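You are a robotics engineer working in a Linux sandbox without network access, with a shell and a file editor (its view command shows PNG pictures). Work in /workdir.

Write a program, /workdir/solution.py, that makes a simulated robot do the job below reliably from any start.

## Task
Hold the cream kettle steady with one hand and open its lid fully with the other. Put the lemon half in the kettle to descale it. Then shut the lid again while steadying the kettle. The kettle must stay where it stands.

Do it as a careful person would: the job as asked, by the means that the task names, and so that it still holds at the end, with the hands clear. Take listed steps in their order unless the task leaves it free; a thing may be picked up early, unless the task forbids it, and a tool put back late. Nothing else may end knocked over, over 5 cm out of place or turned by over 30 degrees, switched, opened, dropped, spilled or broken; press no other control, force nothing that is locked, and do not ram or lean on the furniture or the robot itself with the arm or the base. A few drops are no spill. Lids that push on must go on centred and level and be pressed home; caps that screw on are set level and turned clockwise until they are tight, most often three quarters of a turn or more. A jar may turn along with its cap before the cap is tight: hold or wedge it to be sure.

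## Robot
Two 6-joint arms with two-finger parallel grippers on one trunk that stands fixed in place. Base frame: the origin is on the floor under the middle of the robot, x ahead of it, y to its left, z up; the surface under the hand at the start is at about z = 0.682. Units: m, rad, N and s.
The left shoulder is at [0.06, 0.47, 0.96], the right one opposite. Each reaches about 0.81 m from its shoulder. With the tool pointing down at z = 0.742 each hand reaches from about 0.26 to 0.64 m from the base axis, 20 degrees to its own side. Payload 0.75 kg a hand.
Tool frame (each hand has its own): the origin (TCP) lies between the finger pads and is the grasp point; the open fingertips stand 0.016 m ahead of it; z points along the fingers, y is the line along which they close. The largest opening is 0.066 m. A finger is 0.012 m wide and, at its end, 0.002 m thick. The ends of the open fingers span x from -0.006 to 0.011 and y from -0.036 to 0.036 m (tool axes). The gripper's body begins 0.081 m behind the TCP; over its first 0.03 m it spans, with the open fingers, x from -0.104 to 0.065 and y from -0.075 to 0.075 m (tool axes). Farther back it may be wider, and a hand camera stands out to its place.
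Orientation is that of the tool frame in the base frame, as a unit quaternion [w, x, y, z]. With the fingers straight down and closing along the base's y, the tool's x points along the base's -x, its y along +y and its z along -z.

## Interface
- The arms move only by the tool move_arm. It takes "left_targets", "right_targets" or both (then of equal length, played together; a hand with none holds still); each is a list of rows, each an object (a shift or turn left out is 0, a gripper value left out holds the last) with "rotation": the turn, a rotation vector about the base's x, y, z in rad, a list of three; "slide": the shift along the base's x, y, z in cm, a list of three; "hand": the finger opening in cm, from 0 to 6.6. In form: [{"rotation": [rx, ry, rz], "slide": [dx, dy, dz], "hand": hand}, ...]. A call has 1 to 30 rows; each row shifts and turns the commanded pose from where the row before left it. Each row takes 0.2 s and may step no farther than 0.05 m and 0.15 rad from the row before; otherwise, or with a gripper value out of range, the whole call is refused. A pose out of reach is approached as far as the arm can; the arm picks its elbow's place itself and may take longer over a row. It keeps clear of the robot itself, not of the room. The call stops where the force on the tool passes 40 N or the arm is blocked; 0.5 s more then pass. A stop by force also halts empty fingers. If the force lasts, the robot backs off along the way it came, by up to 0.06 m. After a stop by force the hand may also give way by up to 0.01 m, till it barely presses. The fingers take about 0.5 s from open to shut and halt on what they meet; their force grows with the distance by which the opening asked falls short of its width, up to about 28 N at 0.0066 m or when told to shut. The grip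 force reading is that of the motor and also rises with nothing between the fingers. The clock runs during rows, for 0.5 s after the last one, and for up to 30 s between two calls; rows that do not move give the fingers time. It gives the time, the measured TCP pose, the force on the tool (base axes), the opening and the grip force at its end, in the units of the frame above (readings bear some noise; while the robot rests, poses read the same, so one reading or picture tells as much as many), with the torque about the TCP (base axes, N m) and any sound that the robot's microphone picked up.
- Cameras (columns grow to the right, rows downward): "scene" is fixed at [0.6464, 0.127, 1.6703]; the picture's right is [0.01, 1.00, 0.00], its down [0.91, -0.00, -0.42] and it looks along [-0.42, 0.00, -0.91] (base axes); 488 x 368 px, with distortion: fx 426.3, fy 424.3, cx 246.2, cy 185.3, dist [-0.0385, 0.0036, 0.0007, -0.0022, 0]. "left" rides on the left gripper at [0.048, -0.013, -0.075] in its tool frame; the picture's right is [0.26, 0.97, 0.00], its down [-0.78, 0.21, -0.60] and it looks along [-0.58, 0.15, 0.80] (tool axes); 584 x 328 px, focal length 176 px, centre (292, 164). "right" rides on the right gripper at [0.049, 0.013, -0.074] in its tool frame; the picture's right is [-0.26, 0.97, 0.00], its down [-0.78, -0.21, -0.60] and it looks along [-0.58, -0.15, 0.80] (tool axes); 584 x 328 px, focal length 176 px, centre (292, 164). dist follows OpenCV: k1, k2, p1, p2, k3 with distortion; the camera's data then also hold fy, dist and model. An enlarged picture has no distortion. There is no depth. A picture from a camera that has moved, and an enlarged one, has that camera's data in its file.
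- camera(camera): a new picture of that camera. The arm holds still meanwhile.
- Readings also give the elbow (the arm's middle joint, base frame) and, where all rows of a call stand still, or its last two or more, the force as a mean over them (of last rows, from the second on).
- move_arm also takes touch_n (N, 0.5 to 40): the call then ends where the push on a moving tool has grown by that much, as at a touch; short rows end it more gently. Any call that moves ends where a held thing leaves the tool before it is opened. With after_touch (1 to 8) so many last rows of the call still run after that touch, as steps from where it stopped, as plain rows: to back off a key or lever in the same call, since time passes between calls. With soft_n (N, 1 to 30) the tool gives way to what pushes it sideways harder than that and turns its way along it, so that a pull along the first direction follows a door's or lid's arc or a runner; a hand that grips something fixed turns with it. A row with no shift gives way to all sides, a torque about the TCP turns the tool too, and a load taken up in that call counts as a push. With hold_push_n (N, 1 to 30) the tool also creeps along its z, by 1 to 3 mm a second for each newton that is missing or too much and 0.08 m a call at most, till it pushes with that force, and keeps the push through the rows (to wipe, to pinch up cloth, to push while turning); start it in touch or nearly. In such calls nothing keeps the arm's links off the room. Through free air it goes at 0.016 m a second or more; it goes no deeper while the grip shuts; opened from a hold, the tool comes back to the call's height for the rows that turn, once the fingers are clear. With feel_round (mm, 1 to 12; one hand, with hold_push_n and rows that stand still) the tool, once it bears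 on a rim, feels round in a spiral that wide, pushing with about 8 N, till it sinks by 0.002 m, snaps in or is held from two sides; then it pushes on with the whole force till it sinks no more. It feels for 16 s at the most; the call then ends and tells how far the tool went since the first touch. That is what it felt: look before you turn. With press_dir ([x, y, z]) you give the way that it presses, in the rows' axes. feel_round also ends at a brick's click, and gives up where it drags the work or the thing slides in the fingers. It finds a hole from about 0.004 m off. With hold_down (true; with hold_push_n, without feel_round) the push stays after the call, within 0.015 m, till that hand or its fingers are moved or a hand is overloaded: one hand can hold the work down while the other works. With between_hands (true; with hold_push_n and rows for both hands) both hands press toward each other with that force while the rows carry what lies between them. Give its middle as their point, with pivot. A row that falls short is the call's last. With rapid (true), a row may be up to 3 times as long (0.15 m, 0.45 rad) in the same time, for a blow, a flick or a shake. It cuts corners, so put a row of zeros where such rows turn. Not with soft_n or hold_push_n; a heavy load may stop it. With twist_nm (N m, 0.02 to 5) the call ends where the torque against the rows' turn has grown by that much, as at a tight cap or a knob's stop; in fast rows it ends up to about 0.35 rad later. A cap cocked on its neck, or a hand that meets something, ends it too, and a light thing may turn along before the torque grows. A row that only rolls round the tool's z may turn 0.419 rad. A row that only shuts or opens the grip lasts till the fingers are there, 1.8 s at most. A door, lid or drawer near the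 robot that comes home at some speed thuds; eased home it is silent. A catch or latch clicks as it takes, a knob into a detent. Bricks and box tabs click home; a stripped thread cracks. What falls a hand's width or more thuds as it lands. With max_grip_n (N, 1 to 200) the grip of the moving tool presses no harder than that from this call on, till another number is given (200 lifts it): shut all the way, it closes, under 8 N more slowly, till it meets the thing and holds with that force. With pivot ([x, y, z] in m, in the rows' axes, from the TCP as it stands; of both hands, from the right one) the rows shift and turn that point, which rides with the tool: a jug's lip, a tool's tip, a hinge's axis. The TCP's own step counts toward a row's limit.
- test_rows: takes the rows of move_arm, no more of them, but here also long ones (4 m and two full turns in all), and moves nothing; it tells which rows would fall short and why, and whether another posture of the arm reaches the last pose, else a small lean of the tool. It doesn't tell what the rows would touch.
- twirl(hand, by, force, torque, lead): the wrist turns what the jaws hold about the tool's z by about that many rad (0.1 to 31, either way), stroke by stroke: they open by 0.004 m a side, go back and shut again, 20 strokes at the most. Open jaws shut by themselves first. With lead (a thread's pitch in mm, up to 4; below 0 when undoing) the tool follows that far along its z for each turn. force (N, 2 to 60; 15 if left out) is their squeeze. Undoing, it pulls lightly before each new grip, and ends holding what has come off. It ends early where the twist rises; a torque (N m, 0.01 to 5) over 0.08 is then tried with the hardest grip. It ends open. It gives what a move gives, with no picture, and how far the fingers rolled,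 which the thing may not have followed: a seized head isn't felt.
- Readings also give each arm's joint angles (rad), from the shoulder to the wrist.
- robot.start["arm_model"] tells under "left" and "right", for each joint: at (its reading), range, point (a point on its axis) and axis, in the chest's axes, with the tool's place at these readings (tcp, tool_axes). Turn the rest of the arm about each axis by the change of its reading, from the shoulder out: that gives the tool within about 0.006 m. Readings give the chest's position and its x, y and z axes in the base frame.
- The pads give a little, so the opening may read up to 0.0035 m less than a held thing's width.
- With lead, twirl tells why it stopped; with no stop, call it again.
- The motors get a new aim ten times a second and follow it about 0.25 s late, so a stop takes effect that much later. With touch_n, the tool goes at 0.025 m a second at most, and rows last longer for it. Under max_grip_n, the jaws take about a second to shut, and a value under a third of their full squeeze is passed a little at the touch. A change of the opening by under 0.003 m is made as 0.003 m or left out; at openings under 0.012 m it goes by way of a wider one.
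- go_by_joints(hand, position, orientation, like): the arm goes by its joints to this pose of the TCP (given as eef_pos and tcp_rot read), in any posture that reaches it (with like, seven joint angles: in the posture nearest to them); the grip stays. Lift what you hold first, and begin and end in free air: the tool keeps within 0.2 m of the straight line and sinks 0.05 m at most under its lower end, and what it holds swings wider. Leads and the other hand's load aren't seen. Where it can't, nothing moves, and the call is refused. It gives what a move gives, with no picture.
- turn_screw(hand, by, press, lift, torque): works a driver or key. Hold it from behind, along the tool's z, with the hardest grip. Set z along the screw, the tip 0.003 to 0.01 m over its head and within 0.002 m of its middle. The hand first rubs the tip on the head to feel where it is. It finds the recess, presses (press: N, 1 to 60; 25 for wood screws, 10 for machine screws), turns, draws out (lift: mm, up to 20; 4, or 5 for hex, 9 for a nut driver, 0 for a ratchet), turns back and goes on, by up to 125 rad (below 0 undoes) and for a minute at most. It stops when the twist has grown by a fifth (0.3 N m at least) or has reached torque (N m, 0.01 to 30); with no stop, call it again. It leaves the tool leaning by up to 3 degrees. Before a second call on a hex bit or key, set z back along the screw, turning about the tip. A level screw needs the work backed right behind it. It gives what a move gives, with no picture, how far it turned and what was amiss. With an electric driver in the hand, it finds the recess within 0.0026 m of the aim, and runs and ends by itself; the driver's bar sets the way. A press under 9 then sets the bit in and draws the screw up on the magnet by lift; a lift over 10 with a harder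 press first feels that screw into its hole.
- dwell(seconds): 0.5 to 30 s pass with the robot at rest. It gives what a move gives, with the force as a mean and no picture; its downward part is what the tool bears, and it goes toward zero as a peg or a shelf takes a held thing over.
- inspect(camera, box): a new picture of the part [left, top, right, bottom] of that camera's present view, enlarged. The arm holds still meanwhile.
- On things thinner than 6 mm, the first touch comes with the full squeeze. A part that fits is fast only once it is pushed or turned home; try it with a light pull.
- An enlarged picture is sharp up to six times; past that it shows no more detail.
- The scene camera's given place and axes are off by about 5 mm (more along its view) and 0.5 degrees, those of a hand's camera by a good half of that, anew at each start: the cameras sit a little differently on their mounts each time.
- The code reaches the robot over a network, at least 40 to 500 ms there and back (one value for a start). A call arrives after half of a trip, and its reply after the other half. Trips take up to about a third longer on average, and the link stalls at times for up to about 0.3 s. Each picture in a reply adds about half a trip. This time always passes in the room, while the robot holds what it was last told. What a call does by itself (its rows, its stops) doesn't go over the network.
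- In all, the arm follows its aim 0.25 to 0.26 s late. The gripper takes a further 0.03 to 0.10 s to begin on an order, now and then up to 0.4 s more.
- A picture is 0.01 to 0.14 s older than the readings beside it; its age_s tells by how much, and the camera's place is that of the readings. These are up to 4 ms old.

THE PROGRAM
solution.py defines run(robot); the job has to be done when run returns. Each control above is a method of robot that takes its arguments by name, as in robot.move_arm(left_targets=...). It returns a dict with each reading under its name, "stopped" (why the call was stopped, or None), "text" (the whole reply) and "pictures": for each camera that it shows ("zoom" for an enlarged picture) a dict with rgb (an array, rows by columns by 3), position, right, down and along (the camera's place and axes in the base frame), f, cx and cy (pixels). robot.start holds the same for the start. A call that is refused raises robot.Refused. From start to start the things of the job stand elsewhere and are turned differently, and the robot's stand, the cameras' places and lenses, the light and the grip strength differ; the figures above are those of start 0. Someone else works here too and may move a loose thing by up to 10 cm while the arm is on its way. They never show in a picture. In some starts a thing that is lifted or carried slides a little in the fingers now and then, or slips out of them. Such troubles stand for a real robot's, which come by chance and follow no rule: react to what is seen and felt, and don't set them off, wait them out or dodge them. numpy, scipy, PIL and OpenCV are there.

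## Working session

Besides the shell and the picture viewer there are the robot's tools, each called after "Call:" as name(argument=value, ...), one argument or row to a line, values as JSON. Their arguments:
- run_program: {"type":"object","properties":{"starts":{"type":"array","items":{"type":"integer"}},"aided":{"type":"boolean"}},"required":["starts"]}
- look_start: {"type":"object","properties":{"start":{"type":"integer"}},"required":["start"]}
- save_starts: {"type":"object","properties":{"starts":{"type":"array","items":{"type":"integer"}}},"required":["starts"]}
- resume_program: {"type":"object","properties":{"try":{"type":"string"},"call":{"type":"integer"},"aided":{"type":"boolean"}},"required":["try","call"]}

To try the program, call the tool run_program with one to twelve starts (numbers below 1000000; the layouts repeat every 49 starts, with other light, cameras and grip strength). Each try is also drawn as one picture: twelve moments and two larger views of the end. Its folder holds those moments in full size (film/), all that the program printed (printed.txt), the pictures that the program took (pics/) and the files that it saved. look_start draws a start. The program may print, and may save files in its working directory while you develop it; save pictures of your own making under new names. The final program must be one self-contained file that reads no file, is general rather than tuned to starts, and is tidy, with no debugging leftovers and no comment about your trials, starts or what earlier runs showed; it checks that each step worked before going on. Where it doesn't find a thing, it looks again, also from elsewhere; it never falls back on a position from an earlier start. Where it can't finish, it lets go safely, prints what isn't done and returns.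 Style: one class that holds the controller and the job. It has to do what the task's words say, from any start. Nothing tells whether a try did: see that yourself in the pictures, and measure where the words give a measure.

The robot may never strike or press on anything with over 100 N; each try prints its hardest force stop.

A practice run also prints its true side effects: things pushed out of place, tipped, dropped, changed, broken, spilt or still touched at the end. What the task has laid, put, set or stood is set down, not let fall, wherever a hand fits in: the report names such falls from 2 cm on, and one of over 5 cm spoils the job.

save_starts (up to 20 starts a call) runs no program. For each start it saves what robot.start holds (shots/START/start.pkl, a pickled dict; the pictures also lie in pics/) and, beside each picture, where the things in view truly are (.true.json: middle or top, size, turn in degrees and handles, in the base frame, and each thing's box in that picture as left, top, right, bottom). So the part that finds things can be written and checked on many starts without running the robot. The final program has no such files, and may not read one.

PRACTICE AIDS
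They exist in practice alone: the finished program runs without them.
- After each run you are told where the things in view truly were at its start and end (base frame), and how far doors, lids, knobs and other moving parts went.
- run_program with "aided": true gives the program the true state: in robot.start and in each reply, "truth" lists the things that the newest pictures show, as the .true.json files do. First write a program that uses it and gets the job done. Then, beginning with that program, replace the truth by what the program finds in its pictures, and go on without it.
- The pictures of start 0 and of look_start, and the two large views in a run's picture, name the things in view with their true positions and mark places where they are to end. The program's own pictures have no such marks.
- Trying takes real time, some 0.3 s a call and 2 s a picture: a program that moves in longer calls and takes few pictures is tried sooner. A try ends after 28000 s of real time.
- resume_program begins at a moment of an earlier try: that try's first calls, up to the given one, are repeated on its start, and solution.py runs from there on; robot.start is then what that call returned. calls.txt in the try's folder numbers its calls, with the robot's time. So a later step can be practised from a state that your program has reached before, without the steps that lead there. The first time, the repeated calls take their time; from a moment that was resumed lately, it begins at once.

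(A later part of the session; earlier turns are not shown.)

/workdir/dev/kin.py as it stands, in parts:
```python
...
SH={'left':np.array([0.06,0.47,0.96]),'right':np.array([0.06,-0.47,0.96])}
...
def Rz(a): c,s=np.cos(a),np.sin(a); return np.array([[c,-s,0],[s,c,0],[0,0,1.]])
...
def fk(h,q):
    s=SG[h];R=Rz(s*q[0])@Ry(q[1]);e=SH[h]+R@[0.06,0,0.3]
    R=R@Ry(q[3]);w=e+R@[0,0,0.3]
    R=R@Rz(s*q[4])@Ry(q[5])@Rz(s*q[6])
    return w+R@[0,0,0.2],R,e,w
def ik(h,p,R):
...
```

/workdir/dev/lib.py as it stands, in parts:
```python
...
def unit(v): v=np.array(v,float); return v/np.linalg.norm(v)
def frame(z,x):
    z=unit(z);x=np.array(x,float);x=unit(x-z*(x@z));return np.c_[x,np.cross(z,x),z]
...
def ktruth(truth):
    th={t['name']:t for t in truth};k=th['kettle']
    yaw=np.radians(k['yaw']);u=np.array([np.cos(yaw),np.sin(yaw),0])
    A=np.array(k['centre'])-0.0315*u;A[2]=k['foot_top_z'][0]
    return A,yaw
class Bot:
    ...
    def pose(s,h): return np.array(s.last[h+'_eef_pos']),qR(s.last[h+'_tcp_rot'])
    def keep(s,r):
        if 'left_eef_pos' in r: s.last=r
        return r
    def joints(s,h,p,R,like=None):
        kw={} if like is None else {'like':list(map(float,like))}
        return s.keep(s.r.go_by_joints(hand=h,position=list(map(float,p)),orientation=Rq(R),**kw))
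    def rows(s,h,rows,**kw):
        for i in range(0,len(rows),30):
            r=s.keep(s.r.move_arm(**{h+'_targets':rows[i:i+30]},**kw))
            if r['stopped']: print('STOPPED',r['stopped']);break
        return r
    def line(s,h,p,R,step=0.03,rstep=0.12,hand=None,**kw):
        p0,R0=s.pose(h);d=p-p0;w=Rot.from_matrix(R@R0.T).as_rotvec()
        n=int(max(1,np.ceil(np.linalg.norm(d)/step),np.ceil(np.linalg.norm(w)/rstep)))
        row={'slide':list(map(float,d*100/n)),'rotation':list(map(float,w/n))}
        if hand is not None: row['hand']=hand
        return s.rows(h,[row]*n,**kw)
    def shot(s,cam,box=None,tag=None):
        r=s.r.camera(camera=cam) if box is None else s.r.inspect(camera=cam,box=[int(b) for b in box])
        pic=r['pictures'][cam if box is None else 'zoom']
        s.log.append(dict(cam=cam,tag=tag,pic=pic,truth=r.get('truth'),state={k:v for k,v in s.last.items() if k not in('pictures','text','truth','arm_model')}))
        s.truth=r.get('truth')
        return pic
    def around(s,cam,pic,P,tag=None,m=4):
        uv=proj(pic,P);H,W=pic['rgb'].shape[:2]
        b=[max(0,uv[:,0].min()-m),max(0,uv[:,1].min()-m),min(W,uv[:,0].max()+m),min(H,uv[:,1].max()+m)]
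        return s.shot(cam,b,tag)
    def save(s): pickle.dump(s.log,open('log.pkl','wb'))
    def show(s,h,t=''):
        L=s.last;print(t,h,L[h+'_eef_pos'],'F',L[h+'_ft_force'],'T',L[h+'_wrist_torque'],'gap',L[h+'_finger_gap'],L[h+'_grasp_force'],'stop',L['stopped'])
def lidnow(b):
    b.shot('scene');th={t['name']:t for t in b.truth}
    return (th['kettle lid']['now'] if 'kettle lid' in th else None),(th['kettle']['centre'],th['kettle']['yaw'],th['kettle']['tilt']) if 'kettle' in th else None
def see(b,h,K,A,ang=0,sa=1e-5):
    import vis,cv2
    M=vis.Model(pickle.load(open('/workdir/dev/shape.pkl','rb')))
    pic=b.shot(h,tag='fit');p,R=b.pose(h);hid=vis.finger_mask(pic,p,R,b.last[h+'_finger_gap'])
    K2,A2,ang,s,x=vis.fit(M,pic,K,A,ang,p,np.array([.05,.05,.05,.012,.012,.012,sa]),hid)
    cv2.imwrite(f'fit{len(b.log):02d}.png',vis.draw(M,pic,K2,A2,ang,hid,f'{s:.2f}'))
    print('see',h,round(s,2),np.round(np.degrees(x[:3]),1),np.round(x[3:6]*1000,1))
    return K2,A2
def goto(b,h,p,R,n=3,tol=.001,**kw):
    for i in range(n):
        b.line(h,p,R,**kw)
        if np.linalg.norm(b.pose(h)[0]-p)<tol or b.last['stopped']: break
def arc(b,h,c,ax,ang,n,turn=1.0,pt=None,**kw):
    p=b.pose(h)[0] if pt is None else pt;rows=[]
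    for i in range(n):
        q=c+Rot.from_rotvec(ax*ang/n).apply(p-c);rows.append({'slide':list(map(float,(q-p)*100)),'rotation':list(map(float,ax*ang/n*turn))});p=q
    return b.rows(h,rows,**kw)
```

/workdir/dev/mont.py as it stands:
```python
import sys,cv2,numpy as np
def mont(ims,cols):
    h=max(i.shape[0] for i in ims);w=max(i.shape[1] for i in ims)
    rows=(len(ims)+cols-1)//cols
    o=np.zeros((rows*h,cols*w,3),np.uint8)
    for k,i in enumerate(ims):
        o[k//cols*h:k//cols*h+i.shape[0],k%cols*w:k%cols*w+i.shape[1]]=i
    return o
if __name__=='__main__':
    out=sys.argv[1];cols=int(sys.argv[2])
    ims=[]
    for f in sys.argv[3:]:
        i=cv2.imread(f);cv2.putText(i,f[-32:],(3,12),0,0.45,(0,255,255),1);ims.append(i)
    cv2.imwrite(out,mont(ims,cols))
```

```bash
cd /workdir; head -12 runs/007_start29/printed.txt; cat >> dev/kin.py <<'E'
def JJ(h,q):
    q=np.array(q,float);p,R,_,_=fk(h,q);o=[]
    for j in(0,1,3,4,5,6):
        d=np.zeros(7);d[j]=1e-6;p2,R2,_,_=fk(h,q+d);o.append(np.r_[Rot.from_matrix(R2@R.T).as_rotvec(),p2-p]/1e-6)
    return np.array(o).T
E
cat > dev/tau.py <<'E'
import sys; sys.path.insert(0,'/workdir/dev')
from lib import *
np.set_printoptions(precision=2,suppress=True,linewidth=200)
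log=pickle.load(open(sys.argv[1]+'/log.pkl','rb'));h=sys.argv[2];last=None
for i,e in enumerate(log):
    s=e['state'];q=np.array(s[h+'_joint angles'])
    if last is not None and np.abs(q-last).max()<.004: continue
    last=q;J=JJ(h,q);w=fk(h,q)[3]
    print(i,q[[0,1,3,4,5,6]],'d %.3f'%np.linalg.norm(w-SH[h]),'F %.0f'%np.linalg.norm(s[h+'_ft_force']),'tau',J.T@np.r_[s[h+'_wrist_torque'],s[h+'_ft_force']])
E
python3 dev/tau.py runs/007_start29 left; python3 dev/tau.py runs/006_start24 right | tail -12;  python3 dev/tau.py runs/006_start11 right | tail -12; cd runs/007_start29; python3 ../../dev/mont.py ../../dev/m1.png 3 fit*.png $(ls pics/*_left.png pics/*_right.png | sort | tail -n +5 | grep -v XX | sed -n '1,2p;5,8p')
```

```text
see right 0.51 [-2.4  4.   2.2] [-6.   1.5 -0.3]
see right 0.45 [ 0.5 -0.1 -0.2] [1.5 0.2 2.2]
at handle right [0.4621, -0.0509, 0.815] F [-4.2, -3.1, 1.9] T [0.1, 0.07, 0.02] gap 0.066 0.0 stop None
held right [0.463, -0.051, 0.8151] F [3.0, -0.2, 2.5] T [-0.46, 0.19, 0.05] gap 0.0211 30.3 stop None
(-0.0, ([0.474, 0.036, 0.78], -94.0, 0))
see left 0.48 [-3.7  2.   3.7] [ 4.3 -0.4 14.2]
see left 0.44 [-1.2  0.3 -0.1] [ 1.   5.7 -4.6]
at knob left [0.4877, 0.0862, 0.9226] F [6.3, -2.4, 3.4] T [0.1, 0.2, -0.3] gap 0.066 0.1 stop None
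held left [0.4893, 0.0868, 0.9233] F [5.8, -2.1, 3.2] T [0.09, 0.32, -0.47] gap 0.0206 30.0 stop None
0 left [0.4863, 0.0851, 0.9227] F [-16.2, 5.7, -6.6] T [-0.47, -0.38, 0.43] gap 0.0206 29.8 stop None
    (0.1, ([0.474, 0.037, 0.78], -93.0, 0)) [1.1, 0.3, 2.5] []
1 left [0.4842, 0.0823, 0.9266] F [-15.7, 7.2, -6.2] T [-0.04, 0.02, 0.06] gap 0.0206 30.3 stop None
0 [ 0.56 -0.44  1.94  0.09  1.28  0.59] d 0.391 F 11 tau [ 0.08  0.11 -3.09  0.25 -1.9   0.03]
5 [ 0.41  0.44  1.47  0.83  1.1  -1.56] d 0.487 F 19 tau [ 2.83  0.63  5.03 -1.05  3.83 -0.04]
6 [ 0.46  0.52  1.43  0.95  0.99 -1.54] d 0.494 F 3 tau [-0.28 -1.99 -1.45  0.52 -0.33 -0.  ]
7 [ 0.5   0.58  1.41  0.97  0.94 -1.57] d 0.498 F 8 tau [-1.09 -1.94 -2.65  0.58 -0.88 -0.05]
8 [ 0.5   0.58  1.41  0.97  0.93 -1.57] d 0.498 F 7 tau [-0.85 -1.7  -2.33  0.51 -0.57 -0.07]
9 [ 0.52  0.59  1.36  0.84  0.96 -1.44] d 0.506 F 18 tau [ 3.39  3.79  6.01 -0.8   2.77  0.04]
10 [ 0.55  0.59  1.29  0.71  1.   -1.32] d 0.517 F 18 tau [ 2.98  4.08  6.42 -0.93  3.45  0.06]
11 [ 0.58  0.61  1.21  0.61  1.07 -1.21] d 0.530 F 25 tau [ 4.11  4.11  7.77 -0.75  4.58  0.05]
12 [ 0.61  0.64  1.12  0.5   1.15 -1.12] d 0.542 F 30 tau [ 4.46  4.85  9.04 -0.49  5.73  0.03]
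13 [ 0.64  0.67  1.01  0.41  1.24 -1.04] d 0.556 F 34 tau [ 5.36  5.07  9.36  0.    6.22 -0.05]
14 [ 0.66  0.72  0.89  0.34  1.35 -0.97] d 0.570 F 37 tau [ 5.    6.84 10.56  0.15  7.12 -0.15]
15 [ 0.69  0.81  0.71  0.28  1.49 -0.92] d 0.586 F 24 tau [-1.56 -5.3  -6.88  0.03 -4.95  0.02]
16 [ 0.72  0.93  0.46  0.22  1.66 -0.87] d 0.601 F 31 tau [-1.1  -6.7  -7.31  0.35 -5.56 -0.17]
17 [ 0.73  1.    0.3   0.19  1.76 -0.85] d 0.605 F 22 tau [ 1.4   5.74  5.09  0.31  3.85 -0.25]
18 [ 0.73  1.01  0.3   0.18  1.77 -0.84] d 0.605 F 4 tau [ 0.39  2.    0.85  0.23 -0.3  -0.18]
20 [ 0.73  1.01  0.28  0.18  1.79 -0.83] d 0.605 F 12 tau [ 0.18  1.57  1.91  0.04  1.99 -0.04]
22 [ 0.73  1.02  0.25  0.18  1.81 -0.83] d 0.606 F 4 tau [ 0.12  1.61  0.79 -0.05 -0.02 -0.09]
11 [ 0.11 -0.56  1.99 -0.03  1.44  0.1 ] d 0.379 F 11 tau [ 0.17 -0.25 -3.42  0.04 -1.91 -0.02]
17 [ 0.11 -0.56  1.99 -0.03  1.44  0.1 ] d 0.378 F 4 tau [ 0.06  0.13 -1.24  0.07 -0.85  0.04]
23 [ 0.83  0.6   1.16  0.54  0.91 -0.92] d 0.537 F 20 tau [ 2.    1.05  5.   -0.48  3.91 -0.07]
24 [ 1.17  0.62  1.15 -0.54  0.9   0.92] d 0.539 F 13 tau [ 0.44 -1.84 -3.64 -0.43 -1.99  0.07]
25 [ 1.    0.41  1.72 -0.11  0.02  0.1 ] d 0.438 F 18 tau [ 0.23  2.68 -2.44  0.03 -0.8   0.03]
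26 [ 0.78  0.45  1.27  0.55  0.96 -0.96] d 0.521 F 20 tau [ 1.75  1.46  5.34 -0.71  3.46 -0.06]
27 [ 1.23  0.47  1.26 -0.56  0.97  0.96] d 0.522 F 8 tau [ 0.58 -1.44 -2.69 -0.31 -1.49  0.  ]
28 [ 1.    0.23  1.98 -0.07 -0.06  0.07] d 0.382 F 16 tau [ 0.27  1.92 -2.81 -0.03 -0.83 -0.03]
29 [1.18 0.67 0.89 0.   1.34 0.  ] d 0.570 F 27 tau [-0.96  3.25  6.92 -0.38  5.11 -0.05]
30 [ 0.95  0.41  1.52  0.64  0.83 -1.1 ] d 0.479 F 19 tau [-0.95  0.53 -4.35  0.47 -2.89 -0.08]
31 [ 1.41  0.41  1.52 -0.65  0.82  1.1 ] d 0.477 F 16 tau [ 1.05  1.14 -3.19 -0.27 -2.46  0.04]
32 [ 1.18  0.16  2.08 -0.04 -0.11  0.04] d 0.356 F 16 tau [ 0.83  1.64 -3.1  -0.02 -0.86  0.01]
9 [ 0.11 -0.56  1.99 -0.03  1.43  0.1 ] d 0.379 F 11 tau [ 0.47 -0.6  -3.88  0.21 -2.59 -0.03]
12 [ 0.11 -0.56  1.99 -0.03  1.44  0.1 ] d 0.378 F 9 tau [ 0.29  0.03 -2.65  0.07 -2.1  -0.05]
19 [ 0.11 -0.56  1.99 -0.03  1.44  0.1 ] d 0.378 F 4 tau [ 0.06  0.29 -0.79 -0.03 -0.85 -0.01]
23 [ 0.85  0.64  1.1   0.54  0.94 -0.91] d 0.545 F 21 tau [ 1.65  1.43  5.35 -0.61  4.2  -0.05]
24 [ 1.19  0.64  1.1  -0.53  0.93  0.9 ] d 0.546 F 6 tau [-0.87 -1.08  0.61 -0.04  1.27  0.06]
25 [ 1.03  0.43  1.69 -0.05  0.03  0.05] d 0.446 F 18 tau [ 0.24  2.08 -2.97  0.02 -0.99  0.02]
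26 [ 0.81  0.48  1.23  0.54  0.97 -0.94] d 0.526 F 20 tau [ 2.44  1.53  5.37 -0.53  3.52 -0.06]
27 [ 1.25  0.48  1.23 -0.54  0.98  0.94] d 0.528 F 19 tau [-1.64  1.34  5.04  0.63  3.38  0.05]
28 [ 1.03  0.25  1.95 -0.08 -0.06  0.08] d 0.388 F 17 tau [ 0.28  2.07 -2.97 -0.05 -0.8  -0.05]
29 [ 0.71  0.88  0.66  0.47  1.1  -0.8 ] d 0.590 F 33 tau [ 3.05  3.22  6.44 -0.32  5.71 -0.01]
30 [ 1.06  0.89  0.64 -0.47  1.11  0.8 ] d 0.591 F 32 tau [-3.61  2.57  5.91  0.08  5.62  0.02]
31 [ 0.89  0.52  1.54  0.02  0.09 -0.02] d 0.475 F 20 tau [-0.45  1.73 -3.3   0.05 -1.25  0.06]
```

View /workdir/dev/m1.png

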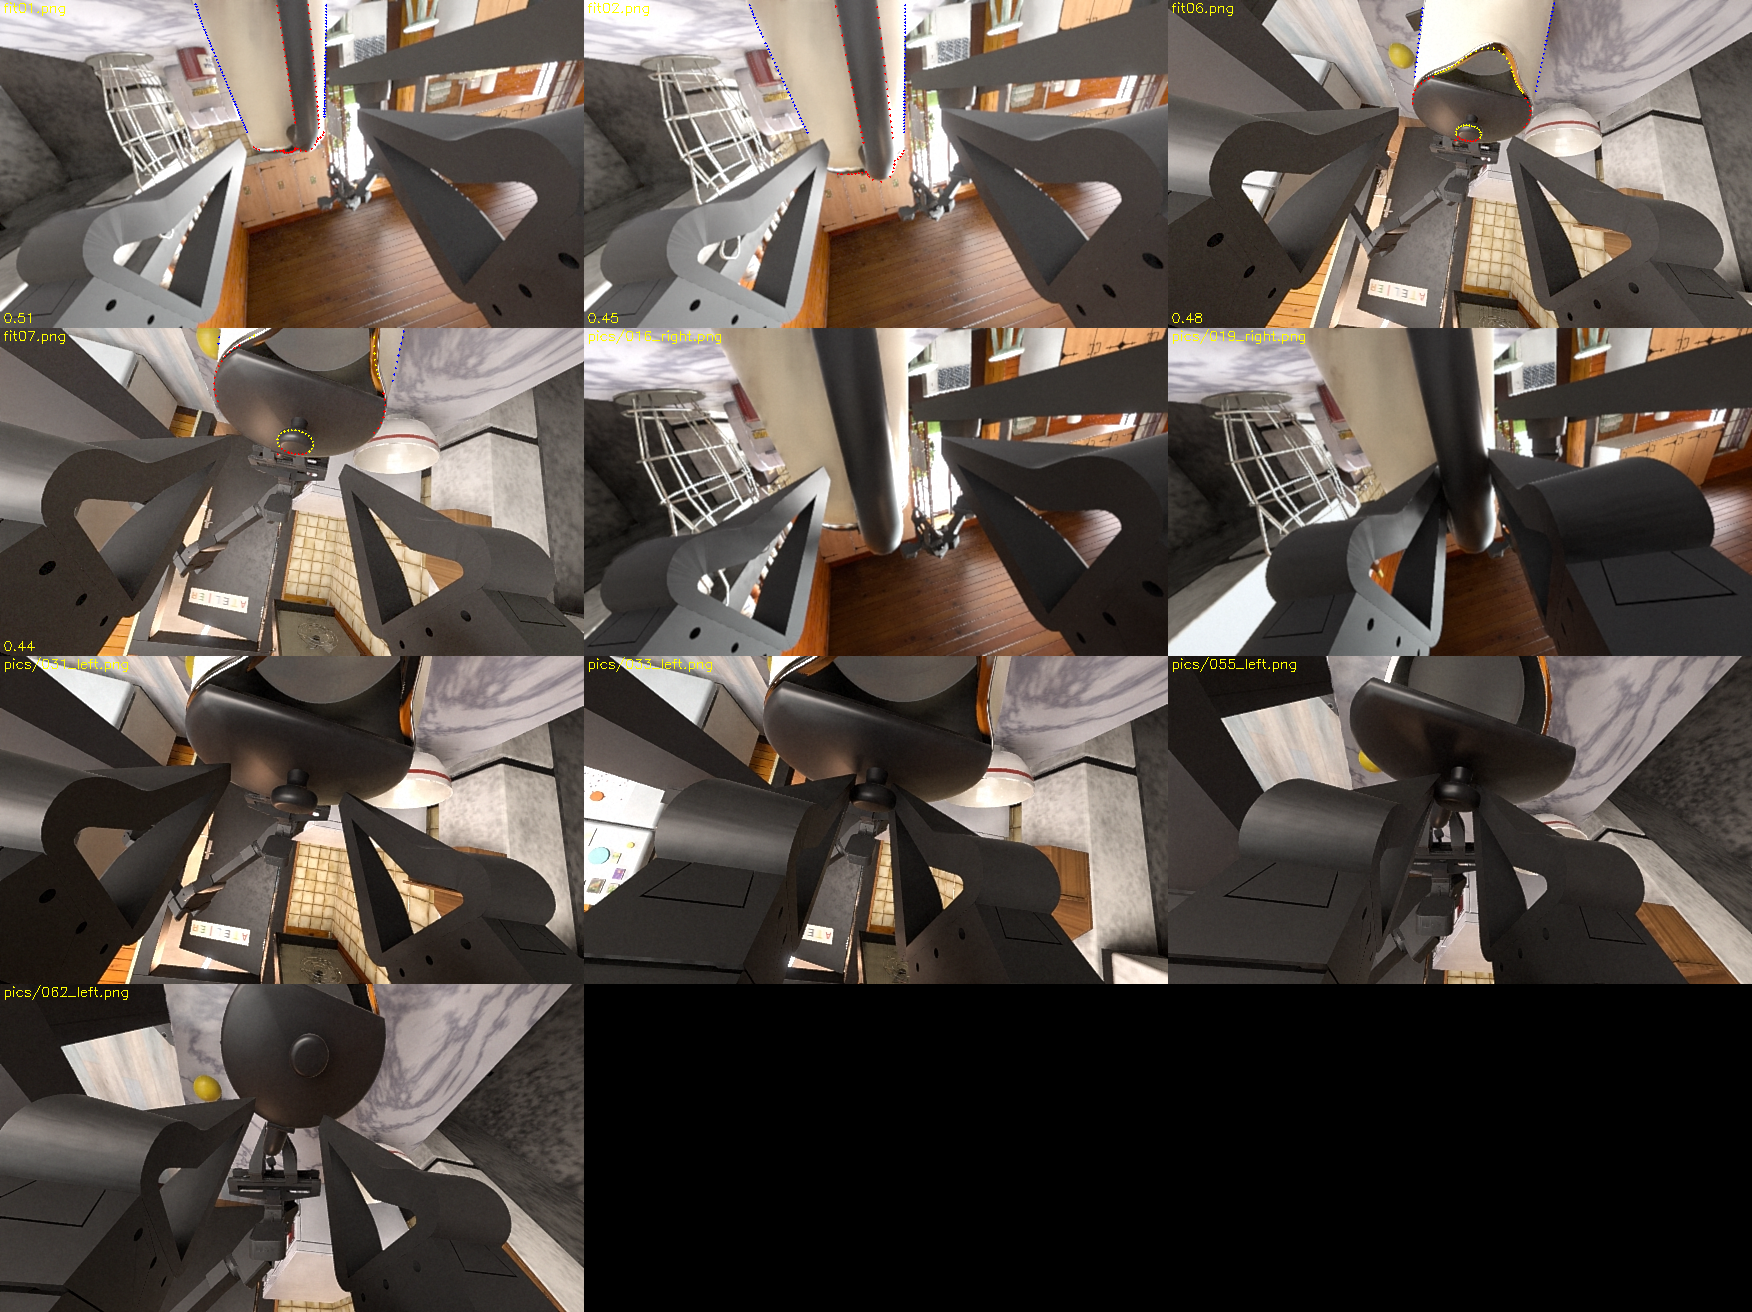

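```bash
cd /workdir
cat > solution.py <<'E'
import sys; sys.path.insert(0,'/workdir/dev')
from lib import *
KN=np.array([-.0129,0,.2235]);PV=np.array([.0615,0,.199])
def snd(b): return [l for l in b.last['text'].split('\n') if not l.startswith(('left','right','chest','time','stopped'))]
def run(robot):
    b=Bot(robot);A,yaw=ktruth(robot.start['truth']);K=Rz(yaw)
    b.joints('left',[0.3,0.35,1.1],frame([0.3,-.3,-1],[-1,0,0]))
    h='right';z=K@unit([-1,-.6,-.35]);R=frame(z,[0,0,-1]);H=np.array([.1225,0,.135])
    b.joints(h,A+K@H-z*.1+[0,0,.12],R);goto(b,h,A+K@H-z*.08,R)
    K1,A1=see(b,h,K,A);goto(b,h,A1+K1@H-z*.04,R);K1,A1=see(b,h,K1,A1);goto(b,h,A1+K1@H+z*.002,R);b.show(h,'at handle')
    b.rows(h,[{'hand':0}]*3);b.show(h,'held');print(lidnow(b))
    h='left';z=K@unit([0,1,-.6]);R=frame(z,[0,0,-1])
    b.joints(h,A+K@KN-z*.09,R)
    K1,A1=see(b,h,K,A);R=K1@K.T@R;z=R[:,2];goto(b,h,A1+K1@KN-z*.04,R);K1,A1=see(b,h,K1,A1);goto(b,h,A1+K1@KN-z*.004,R);b.show(h,'at knob')
    b.rows(h,[{'hand':0}]*3);b.show(h,'held');b.shot(h)
    c=A1+K1@PV;ax=K1[:,1]
    for i,a in enumerate([2,2,2,2,12,20,20,10,5,5,5,5]):
        arc(b,h,c,ax,np.radians(a),max(1,a//4));b.show(h,i);print('   ',lidnow(b),snd(b))
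    b.shot(h);b.rows(h,[{'hand':5}]*3);b.r.dwell(seconds=2);now=lidnow(b);print('released',now,snd(b));b.shot('right')
    b.around('scene',b.shot('scene'),A+np.array([[x,y,z] for x in(-.13,.13) for y in(-.13,.13) for z in(.1,.3)]))
    for a in(-10,-6,-6,-8,-10):
        b.rows(h,[{'hand':0}]*3);arc(b,h,c,ax,np.radians(a),3);n0=lidnow(b)[0];b.rows(h,[{'hand':6}]*3);s=snd(b);b.keep(b.r.dwell(seconds=2));n=lidnow(b)[0];print('released at',n0,'->',n,s,snd(b))
        if n<20: break
    p,R1=b.pose(h);b.line(h,p-R1[:,2]*.06+[0,0,.03],R1)
    R=frame(K@[0,.5,-1],[-1,1,0]);z=R[:,2]
    goto(b,h,A+K@KN-z*.07,R);K1,A1=see(b,h,K,A,.05);b.rows(h,[{'hand':0}]*2)
    goto(b,h,A1+K1@(KN+[0,0,.02])-z*.014,R)
    for i in range(9):
        b.rows(h,[{'slide':[0,0,-.3]}]);b.show(h,'press');print('   ',lidnow(b),snd(b))
    b.rows(h,[{'slide':[0,0,2]}]*2);print(lidnow(b))
    b.save()
E
```

```text
(no output)
```

Call:
run_program(
  starts=[18],
  aided=true,
)

```text
start 18: the program ran to its end; ended at 109 s after 91 calls; force stops 0; side effects: kettle is still touched; picture: runs/008_start18/film.png
truly, at the start (base frame, m): kettle middle [0.477, 0.126, 0.78], turned -155.0 degrees; kettle lid middle [0.503, 0.137, 0.881], turned to -0.0 degrees (shut 0.0, open 82.0); lemon half middle [0.359, -0.145, 0.695], turned 165.0 degrees; lid middle [0.52, 0.365, 0.777], turned -81.0 degrees; kettle switch middle [0.415, 0.203, 0.704], turned to -0.0 degrees (shut 0.0, open 14.0); apricot jam jar middle [0.52, 0.365, 0.731], turned -81.0 degrees
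truly, at the end (base frame, m): kettle middle [0.479, 0.124, 0.78], turned -156.0 degrees; kettle lid middle [0.505, 0.135, 0.881], turned to -0.0 degrees (shut 0.0, open 82.0); lemon half middle [0.359, -0.145, 0.695], turned 165.0 degrees; kettle switch middle [0.418, 0.203, 0.704], turned to 0.0 degrees (shut 0.0, open 14.0); lid middle [0.52, 0.365, 0.777], turned -81.0 degrees; apricot jam jar middle [0.52, 0.365, 0.731], turned -81.0 degrees; lid middle [0.63, 0.41, 0.777], turned -75.0 degrees; mixing bowl middle [0.72, -0.06, 0.728], turned -90.0 degrees; strawberry jam jar middle [0.63, 0.41, 0.731], turned -75.0 degrees; wire hen ornament middle [0.775, 0.41, 0.874], turned -90.0 degrees
truly, parts that move: kettle lid turns from 0 (shut) to 82 (open) degrees: -0 at the start, -0 to 20.4 on the way, -0 at the end; kettle switch turns from 0 (shut) to 14 (open) degrees: -0 at the start, -0 to -0 on the way, 0 at the end; toaster browning dial turns from 0 (shut) to 180 (open) degrees: 90 at the start, 90 to 90 on the way, 90 at the end
.32] gap 0.0185 23.0 stop None
    (13.6, ([0.479, 0.124, 0.78], -156.0, 0)) []
6 left [0.5176, 0.146, 0.9287] F [7.6, -2.1, -16.1] T [-0.39, -0.36, 0.07] gap 0.0186 23.1 stop None
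    (15.0, ([0.479, 0.124, 0.78], -156.0, 0)) []
7 left [0.5171, 0.146, 0.9291] F [9.4, -3.3, -14.4] T [-0.42, -0.33, -0.15] gap 0.0185 23.2 stop None
    (15.3, ([0.479, 0.124, 0.78], -156.0, 0)) []
8 left [0.5159, 0.1448, 0.9315] F [3.6, -1.3, -13.7] T [-0.2, -0.26, -0.26] gap 0.0187 23.0 stop None
    (17.6, ([0.479, 0.124, 0.78], -156.0, 0)) []
9 left [0.5153, 0.1445, 0.9324] F [3.1, -2.6, -14.3] T [0.09, 0.01, 0.42] gap 0.0187 23.1 stop None
    (18.4, ([0.479, 0.124, 0.78], -156.0, 0)) []
10 left [0.5149, 0.1441, 0.9332] F [0.3, 2.0, -15.3] T [-0.42, -0.29, 0.0] gap 0.0187 23.1 stop None
    (19.2, ([0.479, 0.124, 0.78], -156.0, 0)) []
11 left [0.5147, 0.143, 0.9345] F [2.2, -0.1, -16.4] T [-0.5, -0.3, -0.07] gap 0.0186 22.8 stop None
    (20.2, ([0.48, 0.124, 0.78], -156.0, 0)) []
released (2.9, ([0.479, 0.124, 0.78], -156.0, 0)) []
released at 2.9 -> 2.9 [] []
see left 0.55 [-5.2  2.   3.7] [10.1 -1.7  6.8]
press left [0.5251, 0.1441, 0.9464] F [-8.4, 4.8, 3.1] T [0.26, 0.32, -0.09] gap 0.0 17.5 stop None
    (2.9, ([0.479, 0.124, 0.78], -156.0, 0)) []
press left [0.5263, 0.1433, 0.9451] F [-2.3, 2.7, 4.0] T [0.21, 0.29, -0.12] gap 0.0 17.9 stop None
    (2.9, ([0.479, 0.124, 0.78], -156.0, 0)) []
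press left [0.5276, 0.1431, 0.9436] F [5.0, -1.7, 7.4] T [0.23, 0.28, -0.13] gap 0.0 18.0 stop None
    (2.9, ([0.479, 0.124, 0.78], -156.0, 0)) []
press left [0.5276, 0.1427, 0.9404] F [3.6, -2.1, 6.1] T [0.23, 0.26, -0.1] gap 0.0 17.1 stop None
    (2.9, ([0.479, 0.124, 0.78], -156.0, 0)) []
press left [0.5273, 0.1427, 0.9383] F [4.0, -2.0, 6.5] T [0.21, 0.24, -0.07] gap 0.0 17.5 stop None
    (2.9, ([0.479, 0.124, 0.78], -156.0, 0)) []
press left [0.5276, 0.143, 0.9361] F [5.7, -1.1, 8.9] T [0.28, 0.3, -0.14] gap 0.0 18.1 stop None
    (2.5, ([0.479, 0.124, 0.78], -156.0, 0)) []
press left [0.5281, 0.1424, 0.9359] F [4.6, -1.2, 11.5] T [0.28, 0.33, -0.15] gap 0.0 18.6 stop None
    (2.2, ([0.479, 0.124, 0.78], -156.0, 0)) []
press left [0.5282, 0.1428, 0.9328] F [6.9, -1.8, 10.2] T [0.32, 0.31, -0.12] gap 0.0 17.8 stop None
    (-0.0, ([0.479, 0.124, 0.78], -156.0, 0)) ['heard: click']
press left [0.5284, 0.1428, 0.9326] F [9.0, -3.6, 16.0] T [0.41, 0.44, -0.15] gap 0.0 18.1 stop None
    (-0.0, ([0.479, 0.124, 0.78], -156.0, 0)) []
(-0.0, ([0.479, 0.124, 0.78], -156.0, 0))
```

```bash
cd /workdir; head -22 runs/008_start18/printed.txt; python3 dev/tau.py runs/008_start18 left | head -20; grep -n -i "short\|row" runs/008_start18/calls.txt | head; sed -n 28,50p runs/008_start18/calls.txt | tr '\n' ';'
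```

```text
see right 0.46 [ 0.7 -0.2  6. ] [-21.3  -2.7   1.7]
see right 0.56 [ 0.1 -1.  -3.1] [10.  16.4  4.8]
at handle right [0.3806, 0.1065, 0.8218] F [0.1, -0.2, -0.1] T [0.25, -0.3, 0.04] gap 0.066 0.1 stop None
held right [0.3828, 0.105, 0.8211] F [-0.3, 1.2, 2.3] T [-0.26, 0.2, -0.2] gap 0.0194 22.9 stop None
(-0.0, ([0.477, 0.126, 0.78], -156.0, 0))
see left 0.44 [-2.3  3.5  4.3] [15.   6.4  9. ]
see left 0.54 [-1.  -0.8  0. ] [-1.6 -1.4 -1. ]
at knob left [0.5322, 0.1536, 0.9172] F [-13.2, 6.5, 2.1] T [-0.06, -0.01, -0.04] gap 0.066 0.0 stop None
held left [0.53, 0.1505, 0.9164] F [-12.7, 6.6, 3.4] T [-0.06, 0.08, 0.02] gap 0.0198 22.8 stop None
0 left [0.5309, 0.1497, 0.9164] F [1.6, 2.0, 3.8] T [-0.14, 0.36, -0.41] gap 0.0198 22.8 stop None
    (-0.0, ([0.478, 0.125, 0.78], -156.0, 0)) []
1 left [0.5313, 0.1491, 0.9157] F [6.1, 0.0, 1.8] T [-0.17, 0.4, -0.34] gap 0.0198 22.3 stop None
    (-0.0, ([0.479, 0.124, 0.78], -156.0, 0)) []
2 left [0.5309, 0.1492, 0.9153] F [7.2, -0.7, 0.4] T [-0.22, 0.38, -0.28] gap 0.0198 23.1 stop None
    (-0.0, ([0.478, 0.124, 0.78], -156.0, 0)) []
3 left [0.5308, 0.1492, 0.9146] F [9.6, -1.9, -3.8] T [-0.34, 0.3, -0.19] gap 0.0196 23.2 stop None
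    (-0.0, ([0.478, 0.124, 0.78], -156.0, 0)) []
4 left [0.5278, 0.1504, 0.9138] F [21.7, -8.6, -12.2] T [-0.27, 0.12, -0.38] gap 0.0189 22.1 stop None
    (0.1, ([0.478, 0.125, 0.78], -156.0, 0)) []
5 left [0.5184, 0.1464, 0.9272] F [15.3, -6.7, -14.9] T [-0.2, -0.4, -0.32] gap 0.0185 23.0 stop None
    (13.6, ([0.479, 0.124, 0.78], -156.0, 0)) []
6 left [0.5176, 0.146, 0.9287] F [7.6, -2.1, -16.1] T [-0.39, -0.36, 0.07] gap 0.0186 23.1 stop None
0 [ 0.34 -0.52  1.99  0.17  1.33  0.37] d 0.378 F 9 tau [ 0.07  0.07 -2.61  0.25 -1.63 -0.02]
3 [ 0.28  0.24  2.    1.46  0.71 -1.97] d 0.377 F 8 tau [ 1.32 -1.98  0.28 -0.14  1.36 -0.08]
4 [ 0.34  0.38  1.84  1.52  0.64 -1.88] d 0.412 F 5 tau [ 0.37 -0.12  1.2  -0.28  0.22  0.03]
5 [ 0.4   0.47  1.75  1.56  0.6  -1.89] d 0.432 F 15 tau [ 0.94 -1.23  2.84 -0.6   1.37  0.09]
6 [ 0.4   0.47  1.75  1.57  0.59 -1.91] d 0.432 F 5 tau [-1.05 -1.88 -1.32  0.35  0.28  0.12]
7 [ 0.41  0.47  1.76  1.59  0.57 -1.94] d 0.430 F 6 tau [-1.62 -0.96 -1.97  0.57 -0.3   0.2 ]
8 [ 0.41  0.46  1.77  1.61  0.55 -1.99] d 0.428 F 7 tau [-1.7  -0.28 -1.86  0.59 -0.46  0.23]
9 [ 0.42  0.46  1.78  1.63  0.52 -2.03] d 0.425 F 10 tau [-1.99  1.82 -1.2   0.52 -0.91  0.27]
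10 [ 0.47  0.42  1.84  1.81  0.38 -2.36] d 0.412 F 26 tau [-2.54  5.74 -2.21  0.42 -1.59  0.02]
11 [ 0.55  0.36  1.92  2.32  0.26 -3.06] d 0.396 F 22 tau [-1.56  7.35  0.64 -0.18 -1.08 -0.27]
12 [ 0.55  0.36  1.92  2.31  0.26 -3.06] d 0.396 F 18 tau [-1.57  8.27  3.7  -0.05 -1.73  0.06]
13 [ 0.55  0.35  1.92  2.31  0.25 -3.06] d 0.396 F 18 tau [-1.39  7.26  2.42 -0.06 -1.25 -0.01]
14 [ 0.56  0.35  1.92  2.28  0.24 -3.06] d 0.396 F 14 tau [-0.32  7.23  4.08 -0.41 -1.33 -0.16]
15 [ 0.56  0.34  1.92  2.29  0.24 -3.06] d 0.396 F 15 tau [-0.24  7.94  4.63 -0.11 -1.88  0.16]
16 [ 0.56  0.34  1.91  2.26  0.23 -3.05] d 0.397 F 15 tau [-1.01  8.11  5.92 -0.22 -1.83  0.09]
17 [ 0.56  0.34  1.91  2.25  0.22 -3.06] d 0.397 F 17 tau [-0.6   8.61  5.54 -0.2  -1.61  0.1 ]
19 [ 0.56  0.31  1.9   2.27  0.22 -3.06] d 0.399 F 7 tau [-1.14  3.74  2.3  -0.11 -0.91 -0.01]
23 [ 0.5   0.31  1.85  1.8   0.3  -2.5 ] d 0.410 F 15 tau [ 1.3  -1.48  2.95 -0.35  0.48  0.01]
24 [ 0.5   0.32  1.85  1.79  0.3  -2.48] d 0.411 F 10 tau [ 0.46 -1.43  1.5  -0.11  0.48  0.08]
25 [ 0.49  0.39  1.41  0.33  0.99 -0.39] d 0.498 F 20 tau [ 1.14  1.31  5.75 -0.47  3.62 -0.03]
28 38.7 s move_arm;29 39.2 s camera;30 40.6 s move_arm;31 41.1 s camera;32 42.6 s move_arm;33 43.0 s camera;34 44.8 s move_arm;35 45.3 s camera;36 47.5 s move_arm;37 48.0 s camera;38 49.4 s move_arm;39 49.9 s camera;40 51.3 s move_arm;41 51.7 s camera;42 53.1 s move_arm;43 53.5 s camera;44 55.0 s move_arm;45 55.6 s camera;46 57.1 s move_arm;47 57.6 s camera;48 59.0 s move_arm;49 59.4 s camera;50 60.1 s camera;
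```

```bash
cd /workdir
cat > solution.py <<'E'
import sys; sys.path.insert(0,'/workdir/dev')
from lib import *
KN=np.array([-.0129,0,.2235]);PV=np.array([.0615,0,.199])
def snd(b): return [l for l in b.last['text'].split('\n') if not l.startswith(('left','right','chest','time','stopped'))]
def run(robot):
    b=Bot(robot);A,yaw=ktruth(robot.start['truth']);K=Rz(yaw)
    b.joints('right',[0.3,-0.35,1.1],frame([0.3,.3,-1],[-1,0,0]))
    h='left'
    if abs(np.degrees(yaw)+88)<3:
        R=frame(K@[.25,0,-1],K@[-1,0,0]);z=R[:,2];S=np.array([-.055,0,.2])
        b.joints(h,A+K@S-z*.1,R);K1,A1=see(b,h,K,A);goto(b,h,A1+K1@S-z*.06,R);K1,A1=see(b,h,K1,A1);b.rows(h,[{'hand':0}]*2)
        for u in(-.040,-.050,-.055,-.061,-.067,-.074):
            goto(b,h,A1+K1@[u,0,.215]-z*.014,R,n=4);o=[]
            for i in range(5):
                b.rows(h,[{'slide':list(map(float,z*.4))}]*2);p,R2=b.pose(h);o.append((np.round(K1.T@(p+R2[:,2]*.014-A1)*1000).astype(int).tolist(),round(b.last['left_ft_force'][2])))
            print(u,o,lidnow(b));b.shot(h);b.rows(h,[{'slide':list(map(float,-z*2))}]*3)
        b.save();return
    z=K@unit([-.3,1,-.9]);R=frame(z,[0,0,1])
    q=ik(h,A+K@KN,R);c=A+K@PV
    for a in(0,20,40,60,85):
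        D=Rot.from_rotvec(K[:,1]*np.radians(a)).as_matrix();print(a,np.round(ik(h,c+D@(A+K@KN-c),D@R),2).tolist())
    b.joints(h,A+K@KN-z*.09,R,like=max(q,key=lambda q:q[5]))
    K1,A1=see(b,h,K,A);R=K1@K.T@R;z=R[:,2];goto(b,h,A1+K1@KN-z*.04,R);K1,A1=see(b,h,K1,A1);goto(b,h,A1+K1@KN-z*.004,R);b.show(h,'at knob')
    b.rows(h,[{'hand':0}]*3);b.show(h,'held');b.shot(h)
    c=A1+K1@PV;ax=K1[:,1];p=A1+K1@KN-z*.004
    for i,a in enumerate([10,10,20,20,15,5,5,5]):
        arc(b,h,c,ax,np.radians(a),max(1,a//4),pt=p);p=c+Rot.from_rotvec(ax*np.radians(a)).apply(p-c);print(a,b.last['left_ft_force'],b.last['left_finger_gap'],lidnow(b),snd(b))
    b.shot(h);b.rows(h,[{'hand':5}]*3);b.r.dwell(seconds=2);now=lidnow(b);print('released',now,snd(b));b.shot('right')
    b.around('scene',b.shot('scene'),A+np.array([[x,y,z] for x in(-.13,.13) for y in(-.13,.13) for z in(.1,.3)]))
    for a in(-12,-6,-6,-8,-10):
        b.rows(h,[{'hand':0}]*3);arc(b,h,c,ax,np.radians(a),3);n0=lidnow(b)[0];b.rows(h,[{'hand':6}]*3);s=snd(b);b.keep(b.r.dwell(seconds=2));n=lidnow(b)[0];print('released at',n0,'->',n,s,snd(b))
        if n<20: break
    b.save()
E
```

```text
(no output)
```

Call:
run_program(
  starts=[26,24],
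  aided=true,
)

```text
start 26: the program ran to its end; ended at 61 s after 75 calls; force stops 0; side effects: none; picture: runs/009_start26/film.png
truly, at the start (base frame, m): kettle middle [0.406, 0.117, 0.78], turned -88.0 degrees; kettle lid middle [0.406, 0.146, 0.881], turned to -0.0 degrees (shut 0.0, open 82.0); lemon half middle [0.379, -0.057, 0.695], turned -154.0 degrees; lid middle [0.52, 0.315, 0.777], turned -81.0 degrees; kettle switch middle [0.311, 0.089, 0.704], turned to -0.0 degrees (shut 0.0, open 14.0); apricot jam jar middle [0.52, 0.315, 0.731], turned -81.0 degrees; lid middle [0.63, 0.36, 0.777], turned -76.0 degrees
truly, at the end (base frame, m): kettle middle [0.42, 0.123, 0.78], turned -84.0 degrees; kettle lid middle [0.417, 0.151, 0.881], turned to -0.0 degrees (shut 0.0, open 82.0); lemon half middle [0.379, -0.057, 0.695], turned -154.0 degrees; lid middle [0.52, 0.315, 0.777], turned -81.0 degrees; apricot jam jar middle [0.52, 0.315, 0.731], turned -81.0 degrees; kettle switch middle [0.326, 0.089, 0.704], turned to 0.0 degrees (shut 0.0, open 14.0); lid middle [0.63, 0.36, 0.777], turned -76.0 degrees; strawberry jam jar middle [0.63, 0.36, 0.731], turned -76.0 degrees; slice of bread middle [0.449, 0.51, 0.694]; toaster browning dial middle [0.573, 0.54, 0.751], turned to 90.0 degrees (shut 0.0, open 180.0); bread tray middle [0.45, 0.58, 0.704], turned -90.0 degrees; wire hen ornament middle [0.775, 0.36, 0.874], turned -90.0 degrees; toaster lever middle [0.67, 0.551, 0.808], slid to -0.0 (shut 0.0, open 0.06)
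truly, parts that move: kettle lid turns from 0 (shut) to 82 (open) degrees: -0 at the start, -0 to -0 on the way, -0 at the end; kettle switch turns from 0 (shut) to 14 (open) degrees: -0 at the start, -0 to -0 on the way, 0 at the end; toaster browning dial turns from 0 (shut) to 180 (open) degrees: 90 at the start, 90 to 90 on the way, 90 at the end; toaster lever slides from 0 (shut) to 60 (open) mm: -0 at the start, -0 to -0 on the way, -0 at the end
see left 0.66 [1.7 0.4 0.3] [0.  5.  0.5]
see left 0.59 [-0.2  0.2 -0.3] [ 0.1 -1.   0.6]
-0.04 [([-39, 4, 211], 5), ([-36, 4, 204], 6), ([-36, 4, 202], 21), ([-35, 7, 203], 23), ([-33, 10, 203], 31)] (-0.0, ([0.409, 0.115, 0.78], -90.0, 0))
-0.05 [([-50, 1, 214], 1), ([-46, 1, 213], 4), ([-44, 2, 207], 6), ([-42, 2, 199], 5), ([-40, 3, 198], 16)] (-0.0, ([0.409, 0.116, 0.78], -90.0, 0))
-0.055 [([-54, 1, 208], 6), ([-52, 0, 201], 6), ([-51, 1, 195], 14), ([-51, 2, 195], 24), ([-49, 6, 195], 31)] (-0.0, ([0.411, 0.114, 0.78], -92.0, 0))
-0.061 [([-61, 2, 213], 2), ([-57, 3, 212], 5), ([-55, 2, 205], 6), ([-53, 2, 198], 6), ([-52, 3, 196], 20)] (-0.0, ([0.412, 0.118, 0.78], -88.0, 0))
-0.067 [([-65, 0, 207], 6), ([-64, 1, 199], 7), ([-63, 1, 198], 22), ([-61, 4, 198], 29), ([-59, 7, 198], 37)] (-0.0, ([0.415, 0.116, 0.78], -89.0, 0))
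-0.074 [([-72, 2, 213], 3), ([-70, 2, 212], 6), ([-68, 3, 206], 6), ([-65, 3, 198], 8), ([-65, 4, 198], 23)] (-0.0, ([0.42, 0.122, 0.78], -84.0, 0))

start 24: the program ran to its end; ended at 46 s after 41 calls; force stops 0; side effects: none; picture: runs/009_start24/film.png
truly, at the start (base frame, m): kettle middle [0.37, 0.089, 0.78], turned 173.0 degrees; kettle lid middle [0.398, 0.085, 0.881], turned to -0.0 degrees (shut 0.0, open 82.0); lemon half middle [0.424, -0.142, 0.695], turned -54.0 degrees; lid middle [0.52, 0.265, 0.777], turned -81.0 degrees; kettle switch middle [0.358, 0.188, 0.704], turned to -0.0 degrees (shut 0.0, open 14.0); apricot jam jar middle [0.52, 0.265, 0.731], turned -81.0 degrees; lid middle [0.63, 0.31, 0.777], turned -75.0 degrees; slice of bread middle [0.449, 0.46, 0.694]; strawberry jam jar middle [0.63, 0.31, 0.731], turned -75.0 degrees
truly, at the end (base frame, m): kettle middle [0.369, 0.087, 0.78], turned 168.0 degrees; kettle lid middle [0.396, 0.081, 0.884], turned to 2.8 degrees (shut 0.0, open 82.0); lemon half middle [0.424, -0.142, 0.695], turned -54.0 degrees; kettle switch middle [0.366, 0.187, 0.704], turned to 0.0 degrees (shut 0.0, open 14.0); lid middle [0.52, 0.265, 0.777], turned -81.0 degrees; apricot jam jar middle [0.52, 0.265, 0.731], turned -81.0 degrees; lid middle [0.63, 0.31, 0.777], turned -75.0 degrees; strawberry jam jar middle [0.63, 0.31, 0.731], turned -75.0 degrees
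truly, parts that move: kettle lid turns from 0 (shut) to 82 (open) degrees: -0 at the start, -0 to 62.6 on the way, 2.8 at the end; kettle switch turns from 0 (shut) to 14 (open) degrees: -0 at the start, -0 to -0 on the way, 0 at the end
0 [[0.63, 0.38, 0.0, 1.84, 1.22, 0.6, 1.42], [0.63, 0.38, 0.0, 1.84, -1.92, -0.6, -1.72]]
20 [[0.7, 0.25, 0.0, 2.04, 1.82, 0.4, 0.64], [0.7, 0.25, 0.0, 2.04, -1.33, -0.4, -2.5]]
40 [[0.79, 0.19, 0.0, 2.22, 2.7, 0.51, -0.41], [0.79, 0.19, 0.0, 2.22, -0.44, -0.51, 2.73]]
60 [[0.88, 0.22, 0.0, 2.36, -0.08, -0.87, 2.19]]
85 [[0.97, 0.4, 0.0, 2.44, 0.02, -1.44, 1.82]]
see left 0.61 [-1.7  1.9  2. ] [6.2 4.4 5.8]
see left 0.57 [-0.1  0.3  0.5] [ 0.4  0.1 -1.6]
at knob left [0.4222, 0.0905, 0.9127] F [-10.6, 8.2, 1.5] T [-0.06, -0.01, 0.06] gap 0.066 0.0 stop None
held left [0.4185, 0.0875, 0.9125] F [-11.1, 6.7, 2.8] T [0.04, -0.19, 0.35] gap 0.0229 23.3 stop None
10 [16.6, -11.4, -7.0] 0.0225 (0.1, ([0.373, 0.09, 0.78], 173.0, 0)) []
10 [18.5, -11.4, -12.9] 0.0217 (5.0, ([0.371, 0.091, 0.781], 172.0, 1)) []
20 [16.5, -10.7, -7.3] 0.0221 (25.5, ([0.369, 0.09, 0.781], 171.0, 1)) []
20 [4.7, -1.1, 2.2] 0.0226 (54.4, ([0.369, 0.088, 0.78], 168.0, 0)) []
15 [4.6, -0.1, 1.9] 0.0226 (54.5, ([0.369, 0.088, 0.78], 168.0, 0)) []
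5 [2.0, 1.7, 3.6] 0.0226 (56.2, ([0.369, 0.087, 0.78], 168.0, 0)) []
5 [4.8, -0.8, 3.1] 0.0226 (58.4, ([0.369, 0.087, 0.78], 168.0, 0)) []
5 [2.3, 0.5, 4.7] 0.0226 (62.6, ([0.369, 0.087, 0.78], 168.0, 0)) []
released (2.8, ([0.369, 0.087, 0.78], 168.0, 0)) []
released at 2.8 -> 2.8 [] []
```

```bash
cd /workdir
cat > solution.py <<'E'
import sys; sys.path.insert(0,'/workdir/dev')
from lib import *
KN=np.array([-.0129,0,.2235]);PV=np.array([.0615,0,.199])
def snd(b): return [l for l in b.last['text'].split('\n') if not l.startswith(('left','right','chest','time','stopped'))]
def best(h,p,R): return min(ik(h,p,R),key=lambda q:abs(q[4])+abs(q[6])*.5)
def run(robot):
    b=Bot(robot);A,yaw=ktruth(robot.start['truth']);K=Rz(yaw)
    b.joints('right',[0.3,-0.35,1.1],frame([0.3,.3,-1],[-1,0,0]))
    h='left';z=K@unit([-1,-.35,-.9]);R=frame(z,[0,0,-1]);H=np.array([.119,0,.16])
    b.joints(h,A+K@H-z*.1+[0,0,.1],R);goto(b,h,A+K@H-z*.08,R)
    K1,A1=see(b,h,K,A);goto(b,h,A1+K1@H-z*.04,R);K1,A1=see(b,h,K1,A1);goto(b,h,A1+K1@H+z*.004,R)
    b.rows(h,[{'hand':0}]*3);b.show(h,'held');print(lidnow(b))
    h='right';z=K@unit([1,-.4,-.9]);R=frame(z,[0,0,-1])
    b.joints(h,A+K@KN-z*.09,R)
    K1,A1=see(b,h,K,A);R=K1@K.T@R;z=R[:,2];goto(b,h,A1+K1@KN-z*.04,R);K1,A1=see(b,h,K1,A1);goto(b,h,A1+K1@KN-z*.004,R);b.show(h,'at knob')
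    b.rows(h,[{'hand':0}]*3);b.show(h,'held');c=A1+K1@PV;ax=K1[:,1];p=A1+K1@KN-z*.004
    for a in (8,5,5):
        arc(b,h,c,ax,np.radians(a),2,turn=0,pt=p);p=c+Rot.from_rotvec(ax*np.radians(a)).apply(p-c);n=lidnow(b);print(a,b.last[h+'_ft_force'],n,snd(b))
        if n[0]>4: break
    b.rows(h,[{'hand':6.6}]*3);b.rows(h,[{'slide':list(map(float,-z*3))}]*2);print(lidnow(b))
    z=K@unit([1,-.3,-.6]);R=frame(z,np.cross([0,0,1],z));s=-np.sign(R[2,1]);tip=np.array([0,s*.034,.014])
    S=np.array([-.066,0,.197])
    b.joints(h,A+K@S-R@tip-z*.06,R,like=best(h,A+K@S-R@tip,R));K1,A1=see(b,h,K,A,.05);R=K1@K.T@R
    goto(b,h,A1+K1@(S+[-.01,0,.02])-R@tip,R);K1,A1=see(b,h,K1,A1,.05)
    def tp(t):
        p,R2=b.pose(h);print(t,np.round(K1.T@(p+R2@tip-A1)*1000).astype(int).tolist(),b.last[h+'_ft_force'],lidnow(b),snd(b))
    goto(b,h,A1+K1@(S+[0,0,.008])-R@tip,R);tp('above');b.shot(h)
    sl=lambda v,n=1:b.rows(h,[{'slide':list(map(float,K1@np.array(v)/n))}]*n)
    for i in range(3): sl([0,0,-.5]);tp('down')
    b.shot(h)
    for i in range(5): sl([.7,0,0]);tp('in')
    b.shot(h);b.shot('left')
    sl([.5,0,1.5],2);tp('up')
    p,R2=b.pose(h);T=p+R2@tip;c=A1+K1@PV;ax=K1[:,1]
    for a in (15,15,15,15,8,5,5,5):
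        arc(b,h,c,ax,np.radians(a),3,turn=0,pt=T);T=c+Rot.from_rotvec(ax*np.radians(a)).apply(T-c);tp(a)
    b.shot(h);sl([-6,0,0],3);tp('back');b.shot(h);b.shot('left')
    b.around('scene',b.shot('scene'),A+np.array([[x,y,z] for x in(-.13,.13) for y in(-.13,.13) for z in(.1,.3)]))
    b.save()
E
```

```text
(no output)
```

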